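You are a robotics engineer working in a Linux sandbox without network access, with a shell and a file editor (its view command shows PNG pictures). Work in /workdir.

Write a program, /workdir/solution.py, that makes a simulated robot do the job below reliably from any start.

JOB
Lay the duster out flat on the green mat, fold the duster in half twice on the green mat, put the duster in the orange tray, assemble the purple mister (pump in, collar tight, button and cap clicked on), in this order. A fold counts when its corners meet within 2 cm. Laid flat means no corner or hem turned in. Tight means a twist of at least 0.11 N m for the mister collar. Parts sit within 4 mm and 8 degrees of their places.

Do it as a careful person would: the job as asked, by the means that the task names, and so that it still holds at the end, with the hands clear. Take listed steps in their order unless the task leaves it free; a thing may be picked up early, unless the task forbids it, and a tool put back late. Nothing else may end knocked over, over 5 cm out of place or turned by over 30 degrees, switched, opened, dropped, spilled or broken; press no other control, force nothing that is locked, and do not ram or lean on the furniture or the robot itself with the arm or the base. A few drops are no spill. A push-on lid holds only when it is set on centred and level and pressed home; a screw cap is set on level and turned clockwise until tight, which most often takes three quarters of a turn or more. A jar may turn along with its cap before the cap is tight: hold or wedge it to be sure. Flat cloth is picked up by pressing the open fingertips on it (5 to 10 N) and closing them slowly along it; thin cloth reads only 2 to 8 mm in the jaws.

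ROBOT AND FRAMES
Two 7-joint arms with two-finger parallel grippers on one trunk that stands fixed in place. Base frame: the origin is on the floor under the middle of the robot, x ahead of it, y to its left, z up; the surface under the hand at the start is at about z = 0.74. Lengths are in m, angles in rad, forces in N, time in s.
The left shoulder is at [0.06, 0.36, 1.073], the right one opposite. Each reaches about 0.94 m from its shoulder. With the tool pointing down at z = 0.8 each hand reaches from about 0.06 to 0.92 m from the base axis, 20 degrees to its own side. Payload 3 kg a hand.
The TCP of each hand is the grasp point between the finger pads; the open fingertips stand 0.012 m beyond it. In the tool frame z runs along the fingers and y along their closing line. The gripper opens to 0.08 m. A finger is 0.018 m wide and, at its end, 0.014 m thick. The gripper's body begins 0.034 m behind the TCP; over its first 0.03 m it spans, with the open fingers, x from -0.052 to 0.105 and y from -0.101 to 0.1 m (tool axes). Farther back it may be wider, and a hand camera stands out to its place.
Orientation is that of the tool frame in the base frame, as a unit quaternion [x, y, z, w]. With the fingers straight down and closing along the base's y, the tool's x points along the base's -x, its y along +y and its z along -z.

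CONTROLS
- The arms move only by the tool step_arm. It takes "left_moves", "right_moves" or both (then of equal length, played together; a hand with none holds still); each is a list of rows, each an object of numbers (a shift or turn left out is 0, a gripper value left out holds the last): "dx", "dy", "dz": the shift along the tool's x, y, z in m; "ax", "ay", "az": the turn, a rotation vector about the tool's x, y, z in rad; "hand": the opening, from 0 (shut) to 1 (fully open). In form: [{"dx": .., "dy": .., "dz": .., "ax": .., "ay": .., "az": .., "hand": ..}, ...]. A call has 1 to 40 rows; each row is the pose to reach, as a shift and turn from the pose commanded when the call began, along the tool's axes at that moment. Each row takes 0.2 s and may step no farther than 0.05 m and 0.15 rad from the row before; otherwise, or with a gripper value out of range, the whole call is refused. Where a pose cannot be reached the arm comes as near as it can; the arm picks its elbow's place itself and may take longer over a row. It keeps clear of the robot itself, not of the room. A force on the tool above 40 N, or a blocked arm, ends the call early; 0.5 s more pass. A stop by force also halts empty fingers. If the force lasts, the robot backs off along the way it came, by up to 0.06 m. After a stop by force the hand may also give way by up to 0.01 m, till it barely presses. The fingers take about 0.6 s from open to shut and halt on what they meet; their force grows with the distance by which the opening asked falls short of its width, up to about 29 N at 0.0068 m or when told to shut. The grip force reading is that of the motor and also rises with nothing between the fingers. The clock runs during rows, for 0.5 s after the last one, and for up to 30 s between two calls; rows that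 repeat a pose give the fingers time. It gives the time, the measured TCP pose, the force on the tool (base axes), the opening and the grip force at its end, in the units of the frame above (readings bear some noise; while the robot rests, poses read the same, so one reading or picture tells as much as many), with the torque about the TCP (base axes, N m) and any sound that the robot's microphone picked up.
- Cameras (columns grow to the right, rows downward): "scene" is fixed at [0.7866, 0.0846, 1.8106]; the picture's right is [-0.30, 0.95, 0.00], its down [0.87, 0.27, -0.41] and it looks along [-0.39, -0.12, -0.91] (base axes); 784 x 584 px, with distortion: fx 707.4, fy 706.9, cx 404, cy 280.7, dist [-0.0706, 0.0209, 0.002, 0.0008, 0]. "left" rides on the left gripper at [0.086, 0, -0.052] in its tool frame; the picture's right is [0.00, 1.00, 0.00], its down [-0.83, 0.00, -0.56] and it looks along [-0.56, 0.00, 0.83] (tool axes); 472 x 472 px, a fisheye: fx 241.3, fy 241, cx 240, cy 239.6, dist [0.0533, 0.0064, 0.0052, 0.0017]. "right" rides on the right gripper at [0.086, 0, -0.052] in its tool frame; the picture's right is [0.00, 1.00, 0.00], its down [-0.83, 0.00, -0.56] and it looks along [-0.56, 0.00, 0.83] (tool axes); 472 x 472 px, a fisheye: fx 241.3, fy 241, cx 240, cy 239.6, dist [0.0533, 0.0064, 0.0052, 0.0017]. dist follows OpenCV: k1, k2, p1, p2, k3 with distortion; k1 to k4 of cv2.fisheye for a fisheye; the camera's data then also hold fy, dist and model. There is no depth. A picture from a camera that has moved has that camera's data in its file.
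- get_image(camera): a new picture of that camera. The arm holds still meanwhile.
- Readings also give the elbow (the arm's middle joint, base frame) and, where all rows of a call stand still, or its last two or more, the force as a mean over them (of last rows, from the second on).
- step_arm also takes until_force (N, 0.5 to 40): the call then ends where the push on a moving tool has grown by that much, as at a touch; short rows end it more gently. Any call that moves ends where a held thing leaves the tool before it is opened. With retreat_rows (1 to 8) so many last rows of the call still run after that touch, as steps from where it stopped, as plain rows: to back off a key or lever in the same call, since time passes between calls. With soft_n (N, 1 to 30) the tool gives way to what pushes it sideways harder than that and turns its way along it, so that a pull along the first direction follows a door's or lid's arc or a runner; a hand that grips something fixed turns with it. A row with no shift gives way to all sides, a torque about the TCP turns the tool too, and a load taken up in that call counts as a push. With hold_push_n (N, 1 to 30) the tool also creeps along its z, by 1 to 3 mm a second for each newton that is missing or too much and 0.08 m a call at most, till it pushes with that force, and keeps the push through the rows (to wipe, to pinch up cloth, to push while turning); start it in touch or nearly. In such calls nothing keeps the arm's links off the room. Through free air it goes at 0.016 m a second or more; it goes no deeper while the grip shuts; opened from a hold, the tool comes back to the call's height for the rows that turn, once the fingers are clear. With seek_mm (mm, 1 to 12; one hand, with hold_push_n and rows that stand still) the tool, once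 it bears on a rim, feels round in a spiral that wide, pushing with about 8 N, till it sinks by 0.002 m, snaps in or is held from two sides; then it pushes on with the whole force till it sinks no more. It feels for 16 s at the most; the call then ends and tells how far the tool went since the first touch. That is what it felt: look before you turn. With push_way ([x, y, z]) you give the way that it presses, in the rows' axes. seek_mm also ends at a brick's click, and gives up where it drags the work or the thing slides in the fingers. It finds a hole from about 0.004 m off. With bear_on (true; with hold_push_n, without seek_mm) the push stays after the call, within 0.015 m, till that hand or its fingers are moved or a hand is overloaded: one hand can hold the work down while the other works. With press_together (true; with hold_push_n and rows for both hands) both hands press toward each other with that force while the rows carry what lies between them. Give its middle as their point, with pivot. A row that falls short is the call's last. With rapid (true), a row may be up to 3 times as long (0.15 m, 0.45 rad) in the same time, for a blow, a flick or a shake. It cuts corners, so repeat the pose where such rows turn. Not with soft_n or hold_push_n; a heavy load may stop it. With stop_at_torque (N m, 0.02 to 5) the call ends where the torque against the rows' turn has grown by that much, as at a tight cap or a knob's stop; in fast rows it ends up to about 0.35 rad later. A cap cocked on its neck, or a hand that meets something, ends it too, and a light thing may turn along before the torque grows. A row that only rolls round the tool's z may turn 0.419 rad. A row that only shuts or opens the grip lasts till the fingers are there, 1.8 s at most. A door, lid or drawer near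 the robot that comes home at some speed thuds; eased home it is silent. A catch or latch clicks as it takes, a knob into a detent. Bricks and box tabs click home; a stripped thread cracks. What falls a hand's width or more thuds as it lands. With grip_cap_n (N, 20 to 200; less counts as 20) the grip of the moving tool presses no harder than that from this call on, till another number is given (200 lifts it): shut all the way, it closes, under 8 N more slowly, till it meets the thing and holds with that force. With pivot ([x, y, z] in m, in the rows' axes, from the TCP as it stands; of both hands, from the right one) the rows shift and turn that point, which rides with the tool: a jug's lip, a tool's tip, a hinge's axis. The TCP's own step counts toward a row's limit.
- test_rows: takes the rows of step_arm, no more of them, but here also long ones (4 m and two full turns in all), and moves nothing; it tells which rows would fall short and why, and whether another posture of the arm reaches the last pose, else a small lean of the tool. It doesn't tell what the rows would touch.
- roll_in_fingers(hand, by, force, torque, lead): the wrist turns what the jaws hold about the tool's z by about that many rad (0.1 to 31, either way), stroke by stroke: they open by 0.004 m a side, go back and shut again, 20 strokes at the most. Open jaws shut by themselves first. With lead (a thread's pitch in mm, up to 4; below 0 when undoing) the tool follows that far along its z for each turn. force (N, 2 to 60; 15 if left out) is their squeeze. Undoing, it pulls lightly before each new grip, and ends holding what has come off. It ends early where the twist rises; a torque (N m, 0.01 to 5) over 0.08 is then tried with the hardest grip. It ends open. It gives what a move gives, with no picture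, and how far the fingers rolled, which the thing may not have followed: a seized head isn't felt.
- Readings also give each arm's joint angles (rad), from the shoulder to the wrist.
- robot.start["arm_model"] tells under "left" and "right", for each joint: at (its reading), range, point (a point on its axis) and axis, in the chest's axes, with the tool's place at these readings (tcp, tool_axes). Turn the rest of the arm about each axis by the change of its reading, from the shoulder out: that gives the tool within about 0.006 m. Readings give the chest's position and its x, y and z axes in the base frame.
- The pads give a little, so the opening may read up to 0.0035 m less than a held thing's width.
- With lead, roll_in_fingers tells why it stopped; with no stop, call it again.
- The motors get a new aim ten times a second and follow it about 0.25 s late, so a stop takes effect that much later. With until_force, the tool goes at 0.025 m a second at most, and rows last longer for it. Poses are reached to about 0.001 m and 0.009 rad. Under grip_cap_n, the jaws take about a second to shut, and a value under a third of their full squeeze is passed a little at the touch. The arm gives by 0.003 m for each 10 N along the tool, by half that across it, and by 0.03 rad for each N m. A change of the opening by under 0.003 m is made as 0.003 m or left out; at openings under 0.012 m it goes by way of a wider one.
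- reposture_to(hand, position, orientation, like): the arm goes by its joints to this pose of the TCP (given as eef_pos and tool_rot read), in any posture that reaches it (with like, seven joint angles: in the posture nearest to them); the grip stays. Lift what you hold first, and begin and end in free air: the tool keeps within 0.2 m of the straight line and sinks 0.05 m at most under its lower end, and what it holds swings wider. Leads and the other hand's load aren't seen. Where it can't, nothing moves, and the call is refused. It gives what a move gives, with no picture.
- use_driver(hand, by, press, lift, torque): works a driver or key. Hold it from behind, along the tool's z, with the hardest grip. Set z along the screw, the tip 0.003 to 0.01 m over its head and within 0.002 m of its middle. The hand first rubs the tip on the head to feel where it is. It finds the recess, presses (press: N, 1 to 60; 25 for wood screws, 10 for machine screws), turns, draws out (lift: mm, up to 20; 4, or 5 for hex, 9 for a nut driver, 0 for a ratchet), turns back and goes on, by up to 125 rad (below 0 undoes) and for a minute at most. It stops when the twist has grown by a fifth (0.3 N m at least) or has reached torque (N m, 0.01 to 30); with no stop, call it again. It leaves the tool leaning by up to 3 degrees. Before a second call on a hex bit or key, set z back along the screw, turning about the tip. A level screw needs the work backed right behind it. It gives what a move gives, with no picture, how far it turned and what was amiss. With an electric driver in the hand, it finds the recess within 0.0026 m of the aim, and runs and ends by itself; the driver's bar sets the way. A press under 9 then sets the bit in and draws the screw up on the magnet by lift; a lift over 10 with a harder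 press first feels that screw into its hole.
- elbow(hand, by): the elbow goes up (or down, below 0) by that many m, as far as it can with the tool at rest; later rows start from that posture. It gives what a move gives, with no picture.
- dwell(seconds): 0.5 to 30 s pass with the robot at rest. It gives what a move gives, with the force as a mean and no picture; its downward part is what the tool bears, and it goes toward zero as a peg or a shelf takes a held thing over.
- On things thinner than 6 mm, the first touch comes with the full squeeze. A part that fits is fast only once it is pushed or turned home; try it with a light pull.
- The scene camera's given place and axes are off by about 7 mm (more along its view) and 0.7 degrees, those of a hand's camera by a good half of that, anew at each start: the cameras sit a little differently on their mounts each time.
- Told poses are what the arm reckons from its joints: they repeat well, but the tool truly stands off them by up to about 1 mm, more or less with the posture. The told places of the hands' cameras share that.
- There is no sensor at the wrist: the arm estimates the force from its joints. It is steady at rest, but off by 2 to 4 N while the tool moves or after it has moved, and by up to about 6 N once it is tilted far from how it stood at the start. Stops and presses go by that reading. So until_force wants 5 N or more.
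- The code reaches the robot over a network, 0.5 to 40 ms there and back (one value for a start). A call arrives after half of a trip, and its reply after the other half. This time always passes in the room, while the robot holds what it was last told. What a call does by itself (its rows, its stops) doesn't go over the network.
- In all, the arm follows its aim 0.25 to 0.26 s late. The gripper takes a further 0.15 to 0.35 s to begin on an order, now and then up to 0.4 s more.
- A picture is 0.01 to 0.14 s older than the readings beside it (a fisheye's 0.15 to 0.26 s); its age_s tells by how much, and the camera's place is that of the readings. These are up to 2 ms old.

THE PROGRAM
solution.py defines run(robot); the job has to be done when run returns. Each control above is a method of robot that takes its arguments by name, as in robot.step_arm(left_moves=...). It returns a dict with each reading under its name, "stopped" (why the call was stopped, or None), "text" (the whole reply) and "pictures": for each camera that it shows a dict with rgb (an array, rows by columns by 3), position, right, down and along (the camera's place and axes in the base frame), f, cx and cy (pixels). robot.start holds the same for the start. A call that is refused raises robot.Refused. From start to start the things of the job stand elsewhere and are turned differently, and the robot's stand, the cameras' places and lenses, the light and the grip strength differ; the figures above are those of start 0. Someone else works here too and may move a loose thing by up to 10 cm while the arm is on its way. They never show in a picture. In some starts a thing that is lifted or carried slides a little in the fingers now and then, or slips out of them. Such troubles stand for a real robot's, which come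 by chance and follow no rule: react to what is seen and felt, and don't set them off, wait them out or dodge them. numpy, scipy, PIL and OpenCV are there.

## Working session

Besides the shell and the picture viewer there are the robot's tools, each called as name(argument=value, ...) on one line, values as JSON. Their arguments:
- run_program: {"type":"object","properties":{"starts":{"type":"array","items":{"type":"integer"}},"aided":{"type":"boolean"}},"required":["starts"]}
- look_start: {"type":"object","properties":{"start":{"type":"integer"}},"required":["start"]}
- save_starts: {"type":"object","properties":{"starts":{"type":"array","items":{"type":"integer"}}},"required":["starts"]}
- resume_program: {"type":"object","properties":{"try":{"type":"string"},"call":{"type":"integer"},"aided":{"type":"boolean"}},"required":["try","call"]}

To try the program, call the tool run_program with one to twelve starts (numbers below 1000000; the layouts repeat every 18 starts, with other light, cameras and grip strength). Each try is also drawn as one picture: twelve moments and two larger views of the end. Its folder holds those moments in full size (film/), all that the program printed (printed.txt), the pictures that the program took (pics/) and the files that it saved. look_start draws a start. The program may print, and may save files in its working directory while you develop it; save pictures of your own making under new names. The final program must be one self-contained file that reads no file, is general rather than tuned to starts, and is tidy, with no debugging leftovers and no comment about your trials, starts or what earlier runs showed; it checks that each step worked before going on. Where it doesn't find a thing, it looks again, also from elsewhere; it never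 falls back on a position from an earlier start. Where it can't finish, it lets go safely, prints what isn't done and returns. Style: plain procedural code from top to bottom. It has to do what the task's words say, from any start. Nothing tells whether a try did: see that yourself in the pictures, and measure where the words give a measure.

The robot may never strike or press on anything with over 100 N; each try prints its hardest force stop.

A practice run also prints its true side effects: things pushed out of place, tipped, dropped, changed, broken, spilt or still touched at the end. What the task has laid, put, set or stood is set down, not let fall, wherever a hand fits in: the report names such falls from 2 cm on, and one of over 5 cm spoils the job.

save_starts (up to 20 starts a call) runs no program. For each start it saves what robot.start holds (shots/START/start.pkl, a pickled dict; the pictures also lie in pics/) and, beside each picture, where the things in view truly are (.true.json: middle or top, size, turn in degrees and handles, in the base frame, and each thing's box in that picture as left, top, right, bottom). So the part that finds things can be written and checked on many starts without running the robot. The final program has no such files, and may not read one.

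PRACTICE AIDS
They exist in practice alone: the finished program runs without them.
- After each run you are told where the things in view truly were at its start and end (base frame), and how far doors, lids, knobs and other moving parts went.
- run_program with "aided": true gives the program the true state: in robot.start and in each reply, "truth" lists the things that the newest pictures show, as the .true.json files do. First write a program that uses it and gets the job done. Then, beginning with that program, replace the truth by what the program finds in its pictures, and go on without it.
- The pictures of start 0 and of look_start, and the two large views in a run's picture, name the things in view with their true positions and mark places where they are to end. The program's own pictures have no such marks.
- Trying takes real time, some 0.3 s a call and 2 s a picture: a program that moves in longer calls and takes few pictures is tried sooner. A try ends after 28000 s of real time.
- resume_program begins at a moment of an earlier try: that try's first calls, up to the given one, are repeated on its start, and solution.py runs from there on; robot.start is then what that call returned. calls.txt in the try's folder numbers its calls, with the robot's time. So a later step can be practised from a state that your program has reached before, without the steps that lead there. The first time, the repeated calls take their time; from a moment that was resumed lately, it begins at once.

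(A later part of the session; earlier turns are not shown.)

View /workdir/v/a.png

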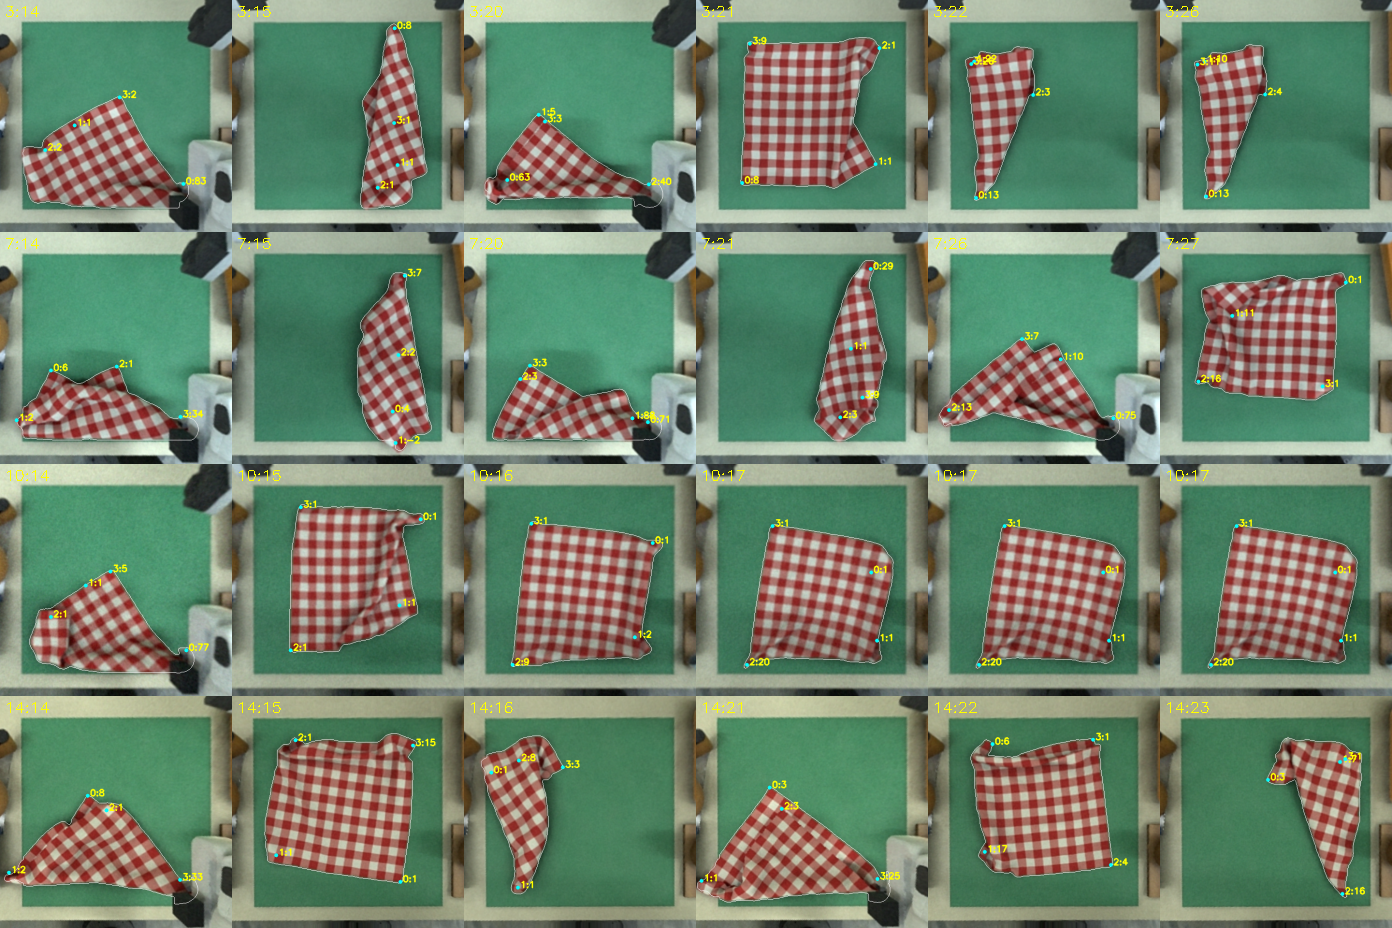

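```bash
cd /workdir && ls -la . src dev && wc -l src/*.py
```

```text
.:
total 76
drwxr-xr-x  9 agent agent  4096 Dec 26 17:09 .
drwxr-xr-x 22 root  root   4096 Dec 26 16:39 ..
drwxr-xr-x  2 agent agent  4096 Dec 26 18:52 dev
drwxr-xr-x  2 agent agent  4096 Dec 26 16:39 pics
drwxr-xr-x 39 agent agent  4096 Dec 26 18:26 runs
drwxr-xr-x 20 agent agent  4096 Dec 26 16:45 shots
-rw-r--r--  1 agent agent 34773 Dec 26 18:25 solution.py
drwxr-xr-x  2 agent agent  4096 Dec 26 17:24 src
drwxr-xr-x  3 agent agent  4096 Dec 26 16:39 start0
drwxr-xr-x  2 agent agent  4096 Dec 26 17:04 v

dev:
total 112
drwxr-xr-x 2 agent agent 4096 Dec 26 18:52 .
drwxr-xr-x 9 agent agent 4096 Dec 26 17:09 ..
-rw-r--r-- 1 agent agent 2396 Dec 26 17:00 base.py
-rw-r--r-- 1 agent agent  521 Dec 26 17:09 build.py
-rw-r--r-- 1 agent agent 1324 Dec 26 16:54 cam.py
-rw-r--r-- 1 agent agent 1958 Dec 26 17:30 devhead.py
-rw-r--r-- 1 agent agent  841 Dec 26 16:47 e1.py
-rw-r--r-- 1 agent agent 2455 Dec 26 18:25 e10.py
-rw-r--r-- 1 agent agent 1351 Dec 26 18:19 e11.py
-rw-r--r-- 1 agent agent 1331 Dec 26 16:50 e2.py
-rw-r--r-- 1 agent agent 1751 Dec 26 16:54 e3.py
-rw-r--r-- 1 agent agent  390 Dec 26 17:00 e4.py
-rw-r--r-- 1 agent agent  580 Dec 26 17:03 e5.py
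-rw-r--r-- 1 agent agent 2609 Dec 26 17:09 e6.py
-rw-r--r-- 1 agent agent 1092 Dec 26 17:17 e7.py
-rw-r--r-- 1 agent agent 1421 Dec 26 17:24 e8.py
-rw-r--r-- 1 agent agent 2025 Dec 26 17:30 e9.py
-rw-r--r-- 1 agent agent 1933 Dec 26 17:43 k1.py
-rw-r--r-- 1 agent agent  375 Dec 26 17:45 k2.py
-rwxr-xr-x 1 agent agent  414 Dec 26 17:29 lg.sh
-rw-r--r-- 1 agent agent  951 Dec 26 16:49 mont.py
-rw-r--r-- 1 agent agent  659 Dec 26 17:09 off.py
-rw-r--r-- 1 agent agent  834 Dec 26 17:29 raw.py
-rw-r--r-- 1 agent agent  783 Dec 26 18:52 sumc.py
-rw-r--r-- 1 agent agent 1126 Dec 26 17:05 t1.py
-rw-r--r-- 1 agent agent  651 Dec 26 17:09 t2.py
-rw-r--r-- 1 agent agent 1067 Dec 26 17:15 tops.py
-rw-r--r-- 1 agent agent 1304 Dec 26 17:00 x.py

src:
total 52
drwxr-xr-x 2 agent agent 4096 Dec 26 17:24 .
drwxr-xr-x 9 agent agent 4096 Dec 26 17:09 ..
-rw-r--r-- 1 agent agent 8948 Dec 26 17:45 10_motion.py
-rw-r--r-- 1 agent agent 1400 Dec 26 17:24 15_hand.py
-rw-r--r-- 1 agent agent 5214 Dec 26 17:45 20_camera.py
-rw-r--r-- 1 agent agent 5156 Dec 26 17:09 30_mat.py
-rw-r--r-- 1 agent agent 3321 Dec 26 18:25 40_cloth_see.py
-rw-r--r-- 1 agent agent 6321 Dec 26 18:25 50_cloth_move.py
  230 src/10_motion.py
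   31 src/15_hand.py
  126 src/20_camera.py
   98 src/30_mat.py
   67 src/40_cloth_see.py
  136 src/50_cloth_move.py
  688 total
```

```bash
cd /workdir && cat src/10_motion.py src/15_hand.py src/20_camera.py
```

```text
import cv2
import numpy as np
from scipy import ndimage
from scipy.optimize import least_squares
from scipy.spatial.transform import Rotation

cv2.setNumThreads(1)

TABLE = 0.74
TIP = 0.012                     # the fingertips stand this far beyond the TCP
FULL_OPEN = 0.08
HANDS = ("left", "right")
SIDE = {"left": 1.0, "right": -1.0}
SHOULDER = {"left": np.array([0.06, 0.36, 1.073]), "right": np.array([0.06, -0.36, 1.073])}
DOWN = np.diag([-1.0, 1.0, -1.0])
UP = np.array([0.0, 0.0, 1.0])

now = {}                        # the robot, its latest readings and what has been measured so far


# ---------------------------------------------------------------- poses
# A pose is [x, y, z, yaw, lean_x, lean_y]: the tool points down, is turned by yaw about the vertical
# (its camera then lies toward yaw + pi) and is leaned by a level rotation vector.

def unit(v):
    v = np.asarray(v, float)
    return v / (np.linalg.norm(v) + 1e-12)


def heading(angle):
    return np.array([np.cos(angle), np.sin(angle)])


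def bearing(v):
    return float(np.arctan2(v[1], v[0]))


def wrap(angle):
    return (angle + np.pi) % (2 * np.pi) - np.pi


def turned(vector):
    return Rotation.from_rotvec(vector).as_matrix()


def pose(xy, z, yaw, pitch=0.0, roll=0.0):
    """A positive pitch raises the hand's camera."""
    lean = pitch * heading(yaw + np.pi / 2) - roll * heading(yaw)
    return np.array([xy[0], xy[1], z, yaw, lean[0], lean[1]])


def shifted(q, by):
    return q + np.r_[by, np.zeros(6 - len(by))]


def axes(q):
    return turned([q[4], q[5], 0.0]) @ turned([0.0, 0.0, q[3]]) @ DOWN


def middle_yaw(hand, q):
    """The yaw at which the last joint is in the middle of its range."""
    wrist = q[:3] - 0.207 * axes(q)[:, 2]
    return bearing(wrist - SHOULDER[hand]) - SIDE[hand] * 0.9


def unwound(hand, q):
    """The same pose with the yaw counted so that the wrist can turn to it."""
    middle = middle_yaw(hand, q)
    return np.r_[q[:3], middle + wrap(q[3] - middle), q[4:]]


def pose_of(hand, point, matrix):
    swing = np.cross(-UP, matrix[:, 2])
    lean = unit(swing) * np.arctan2(np.linalg.norm(swing), -matrix[2, 2])
    upright = turned(-lean) @ matrix @ DOWN
    return unwound(hand, np.r_[point, bearing(upright[:, 0]), lean[:2]])


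def tool(hand):
    return pose_of(hand, np.array(now[hand + "_eef_pos"]), Rotation.from_quat(now[hand + "_tool_rot"]).as_matrix())


def stretch(hand, q):
    """The distance from the shoulder to the wrist."""
    along = axes(q)[:, 2]
    back = SHOULDER[hand] - (q[:3] - 0.207 * along)
    return float(np.linalg.norm(back - 0.088 * unit(back - along * (back @ along))))


def can_reach(hand, q):
    return 0.24 < stretch(hand, q) < 0.705 and abs(wrap(q[3] - middle_yaw(hand, q))) < 2.35


def leaned_to_reach(hand, q):
    """The pose, with the fingers leaning outward as far as the arm needs to get there."""
    out = unit((q[:3] - SHOULDER[hand])[:2])
    for lean in np.arange(0.0, 1.1, 0.02):
        trial = shifted(q, [0, 0, 0, 0, lean * out[1], -lean * out[0]])
        if stretch(hand, trial) < 0.69:
            break
    return trial


def arm_frames(hand, joints):
    """A point on each joint's axis, these axes, and the tool's place and axes."""
    model = now["arm_model"][hand]
    matrix, shift = np.array(now["chest axes"], float).T, np.array(now["chest position"], float)
    points, spins = np.array(model["point"]), np.array(model["axis"])
    steps = turned(spins * (joints - model["at"])[:, None])
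    for i, step in enumerate(steps):
        point = points[i].copy()
        points[i], spins[i] = shift + matrix @ point, matrix @ spins[i]
        shift, matrix = shift + matrix @ (point - step @ point), matrix @ step
    return points, spins, shift + matrix @ model["tcp"], matrix @ np.array(model["tool_axes"]).T


def posture(hand, q):
    """Joint angles for the pose, with the elbow up and no joint near its end; None if there are none."""
    low, high = np.array(now["arm_model"][hand]["range"]).T
    joints = np.array([0.5, 0.1, 0.0, 2.0, 0.0, 1.05, -0.4])
    start = pose_of(hand, *arm_frames(hand, joints)[2:])
    for share in np.r_[np.linspace(0.07, 1.0, 14), np.ones(26)]:
        aim = start + (unwound(hand, q) - start) * share
        points, spins, place, matrix = arm_frames(hand, joints)
        error = np.r_[aim[:3] - place, Rotation.from_matrix(axes(aim) @ matrix.T).as_rotvec()]
        jacobian = np.r_[np.cross(spins, place - points).T, spins.T]
        inverse = jacobian.T @ np.linalg.inv(jacobian @ jacobian.T + 2e-4 * np.eye(6))
        spare = np.linalg.svd(jacobian)[2][-1]
        pull = -0.5 * ((2 * joints - low - high) / (high - low)) ** 9 - 0.3 * joints * [0, 0, 1, 0, 0, 0, 0]
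        change = inverse @ error + spare * (spare @ pull)
        joints = np.clip(joints + change / max(1.0, 2 * np.abs(change).max()), low + 0.04, high - 0.04)
    return joints if np.linalg.norm(error[:3]) < 0.002 and np.linalg.norm(error[3:]) < 0.01 else None


# ---------------------------------------------------------------- moving

def order(control, **arguments):
    started = time.time()  #dev
    reply = getattr(now["robot"], control)(**arguments)
    now.update({name: value for name, value in reply.items() if name != "pictures"})
    log_call(control, arguments, reply, started)  #dev
    return reply


def opening(hand):
    return now[hand + "_gripper_width"]


def row_to(start, goal, width=None):
    back = axes(start).T
    change = np.r_[back @ (goal[:3] - start[:3]), Rotation.from_matrix(back @ axes(goal)).as_rotvec()]
    row = dict(zip(("dx", "dy", "dz", "ax", "ay", "az"), map(float, change)))
    if width is not None:
        row["hand"] = float(np.clip(width / FULL_OPEN, 0.0, 1.0))
    return row


def follow(paths, step=0.08, turn=0.3, widths=None, rest=0, **options):
    """Move the hands together through their lists of poses. Returns why they were stopped, or None."""
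    widths = widths or {}
    last = {hand: tool(hand) for hand in paths}
    track = []
    for goals in zip(*paths.values()):
        goals = dict(zip(paths, goals))
        count = max(max(np.linalg.norm((goals[h] - last[h])[:3]) / step, np.linalg.norm((goals[h] - last[h])[3:]) / turn)
                    for h in paths)
        count = max(1, int(np.ceil(count - 0.02)))
        track += [{h: last[h] + (goals[h] - last[h]) * (i + 1) / count for h in paths} for i in range(count)]
        last = goals
    track += [last] * rest
    if step > 0.048 or turn > 0.145:
        options["rapid"] = True
    while track:
        start = {hand: tool(hand) for hand in paths}
        count = 1
        while count < min(40, len(track)) and all(np.linalg.norm((track[count][h] - start[h])[3:]) < 3.0 for h in paths):
            count += 1
        rows = {h + "_moves": [row_to(start[h], goals[h], widths.get(h)) for goals in track[:count]] for h in paths}
        aim, track = track[count - 1], track[count:]
        if order("step_arm", **rows, **options)["stopped"]:
            return now["stopped"]
        if any(np.linalg.norm(gap[:3]) > 0.02 or np.linalg.norm(gap[3:]) > 0.1 for gap in (tool(h) - aim[h] for h in paths)):
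            return "out of reach"
    return None


def move(hand, *goals, width=None, **options):
    return follow({hand: list(goals)}, widths={hand: width}, **options)


def creep(hand, *goals, step=0.03, **options):
    return move(hand, *goals, step=step, turn=0.14, **options)


def set_jaws(widths, rows=1, **options):
    moves = {hand + "_moves": [{"hand": float(np.clip(width / FULL_OPEN, 0.0, 1.0))}] * rows for hand, width in widths.items()}
    return order("step_arm", **moves, **options)


def swing(hand, q):
    """Go to a pose through free air, and into a good posture for it."""
    joints = posture(hand, q)
    try:
        if joints is not None:
            return order("reposture_to", hand=hand, position=q[:3].tolist(), like=joints.tolist(),
                         orientation=Rotation.from_matrix(axes(q)).as_quat().tolist())["stopped"]
    except now["robot"].Refused as error:
        log("REFUSED", hand, q.round(3), joints.round(2), error)  #dev
        pass
    log("NO POSTURE", hand, q.round(3), joints)  #dev
    return move(hand, unwound(hand, q))


def raised(hand, q, height):
    return leaned_to_reach(hand, np.r_[q[:2], height, q[3:]]) if q[2] < height - 0.005 else q


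def travel(goals, height=0.98, widths=None, **options):
    """Up to a safe height, across, and down to the goals."""
    low = {hand: [raised(hand, tool(hand), height)] for hand in goals if tool(hand)[2] < height - 0.005}
    stop = follow(low) if low else None
    for hand, goal in goals.items():
        stop = stop or swing(hand, raised(hand, goal, height))
    return stop or follow({hand: [unwound(hand, goal)] for hand, goal in goals.items()}, widths=widths, **options)


def parking(hand):
    return pose([0.40, SIDE[hand] * 0.42 + now.get("mat", [0.0, 0.1])[1]], 1.08, 0.0)


# ---------------------------------------------------------------- the hand's shape, in the tool frame

def block(x, y, z):
    lines = [np.linspace(low, high, int(np.ceil((high - low) / 0.009)) + 1) for low, high in (x, y, z)]
    grid = np.stack(np.meshgrid(*lines, indexing="ij"), -1)
    shell = np.ones(grid.shape[:3], bool)
    shell[1:-1, 1:-1, 1:-1] = False
    return grid[shell]


BODY = np.concatenate([block((-0.021, 0.021), (-0.102, 0.102), (-0.07, -0.034)),
                       block((-0.032, 0.032), (-0.102, 0.102), (-0.105, -0.07)),
                       block((-0.053, -0.028), (-0.017, 0.017), (-0.078, -0.038)),
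                       block((0.073, 0.109), (-0.016, 0.016), (-0.08, -0.044)),
                       block((0.03, 0.073), (-0.012, 0.012), (-0.1, -0.06)),
                       block((-0.045, 0.045), (-0.045, 0.045), (-0.2, -0.105)),
                       block((-0.07, -0.03), (-0.07, -0.03), (-0.14, -0.1))])
FINGER = np.array([[x, share * np.interp(z, [-0.034, 0.0, TIP], [0.026, 0.016, 0.014]), z]
                   for x in (-0.0095, -0.003, 0.003, 0.0095) for share in (0.0, 0.33, 0.67, 1.0)
                   for z in np.linspace(-0.034, TIP, 9)])


def body_points(q):
    return q[:3] + BODY @ axes(q).T


def finger_points(q, width):
    one = FINGER + [0.0, width / 2, 0.0]
    return q[:3] + np.concatenate([one, one * [1, -1, 1]]) @ axes(q).T


# ---------------------------------------------------------------- cameras

def picture(camera):
    shot = dict(order("get_image", camera=camera)["pictures"][camera], camera=camera)
    if camera in HANDS:
        shot["opening"] = opening(camera)
        shot["tool"] = tool(camera)
    keep_picture(shot)  #dev
    return shot


def viewpoint(shot, mount=None):
    """The camera's place and its axes (as rows), with the measured error of its mount taken out."""
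    if mount is None:
        mount = now.get("mount", {}).get(shot["camera"], np.zeros(6))
    u, _, v = np.linalg.svd(np.array([shot["right"], shot["down"], shot["along"]], float))
    return shot["position"] + mount[:3] @ u @ v, turned(mount[3:]) @ u @ v


def fisheye_angle(angle, k):
    square = angle * angle
    return angle * (1 + square * (k[0] + square * (k[1] + square * (k[2] + square * k[3]))))


def project(shot, points, mount=None):
    place, rows = viewpoint(shot, mount)
    local = (np.asarray(points, float) - place) @ rows.T
    radius = np.hypot(local[..., 0], local[..., 1]) + 1e-12
    scale = fisheye_angle(np.arctan2(radius, local[..., 2]), shot["dist"]) / radius
    return np.stack([shot["f"] * scale * local[..., 0] + shot["cx"], shot["fy"] * scale * local[..., 1] + shot["cy"]], -1)


def rays(shot, pixels, mount=None):
    flat = (np.asarray(pixels, float) - [shot["cx"], shot["cy"]]) / [shot["f"], shot["fy"]]
    radius = np.linalg.norm(flat, axis=-1) + 1e-12
    table = np.linspace(0.0, 1.6, 400)
    angle = np.interp(radius, fisheye_angle(table, shot["dist"]), table)
    local = np.concatenate([flat * (np.sin(angle) / radius)[..., None], np.cos(angle)[..., None]], -1)
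    return local @ viewpoint(shot, mount)[1]


def on_level(shot, pixels, z, mount=None):
    place, way = viewpoint(shot, mount)[0], rays(shot, pixels, mount)
    return place + way * ((z - place[2]) / np.minimum(way[..., 2], -1e-3))[..., None]


def in_sight(shot, pixels):
    """Which pixels lie inside the lens's circle and are not covered by the hand's own body or fingers."""
    x, y = (pixels[..., 0] - shot["cx"]), (pixels[..., 1] - shot["cy"])
    size = shot["rgb"].shape
    inside = (np.abs(pixels - [size[1] / 2, size[0] / 2]) < np.array([size[1], size[0]]) / 2 - 3).all(-1)
    x, y = x / shot["f"], y / shot["fy"]
    gap = 8.6 * shot["opening"] / 2
    finger = (y > 0.21) & (np.abs(x) > gap - 0.06) & (np.abs(x) < gap + 0.22 + 0.85 * (y - 0.21))
    return inside & (np.hypot(x, y) < 1.12) & (y < 0.62 - 0.16 * x * x) & ~finger


def sample(image, pixels):
    flat = np.asarray(pixels, np.float32).reshape(-1, pixels.shape[-2], 2)
    values = cv2.remap(image, flat[..., 0], flat[..., 1], cv2.INTER_LINEAR, borderMode=cv2.BORDER_REPLICATE)
    return values.reshape(pixels.shape[:-1] + image.shape[2:])


def top_view(shot, centre, half, z, cell=0.001):
    """The picture laid out on a level: rows run along x and columns along y."""
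    line = np.arange(-half + cell / 2, half, cell)
    x, y = np.meshgrid(centre[0] + line, centre[1] + line, indexing="ij")
    pixels = project(shot, np.stack([x, y, np.full_like(x, z)], -1))
    return {"rgb": sample(shot["rgb"].astype(np.float32), pixels), "seen": in_sight(shot, pixels),
            "origin": np.array([x[0, 0], y[0, 0]]), "cell": cell}


def to_world(view, cells):
    """From (column, row) of a top view to (x, y)."""
    return view["origin"] + np.asarray(cells, float)[..., ::-1] * view["cell"]


def to_cells(view, points):
    return ((np.asarray(points, float)[..., :2] - view["origin"]) / view["cell"])[..., ::-1]


def tints(rgb, blur=1.0):
    """Redness and blueness against green, and brightness, all as logarithms."""
    logs = np.log(cv2.GaussianBlur(rgb.astype(np.float32), (0, 0), blur) + 4.0)
    return logs[..., 0] - logs[..., 1], logs[..., 2] - logs[..., 1], logs.mean(-1)


def disc(radius):
    return cv2.getStructuringElement(cv2.MORPH_ELLIPSE, (2 * radius + 1, 2 * radius + 1))


def opened(mask, radius):
    return cv2.morphologyEx(mask.astype(np.uint8), cv2.MORPH_OPEN, disc(radius)) > 0


def closed(mask, radius):
    return cv2.morphologyEx(mask.astype(np.uint8), cv2.MORPH_CLOSE, disc(radius)) > 0


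def grown(mask, radius):
    return cv2.dilate(mask.astype(np.uint8), disc(radius)) > 0


def patches(mask, least=1):
    """The connected parts of a mask, the largest first."""
    count, labels, stats, _ = cv2.connectedComponentsWithStats(mask.astype(np.uint8))
    ranked = sorted(range(1, count), key=lambda i: -stats[i, cv2.CC_STAT_AREA])
    return [labels == i for i in ranked[:12] if stats[i, cv2.CC_STAT_AREA] >= least]


def outline(mask):
    found = cv2.findContours(mask.astype(np.uint8), cv2.RETR_EXTERNAL, cv2.CHAIN_APPROX_NONE)[0]
    return max(found, key=len)[:, 0].astype(np.float32)


def view_pose(hand, xy, height, yaw=0.0, pitch=0.35, ahead=0.0):
    """The pose that puts the hand's camera at this height, over xy or so far short of it."""
    q = pose(np.asarray(xy)[:2] - ahead * heading(yaw), height, yaw, pitch)
    return leaned_to_reach(hand, shifted(q, -axes(q) @ [0.086, 0.0, -0.052]))


def look_from(hand, q):
    travel({hand: q}, widths={hand: FULL_OPEN}, rest=1)
    return picture(hand)
```

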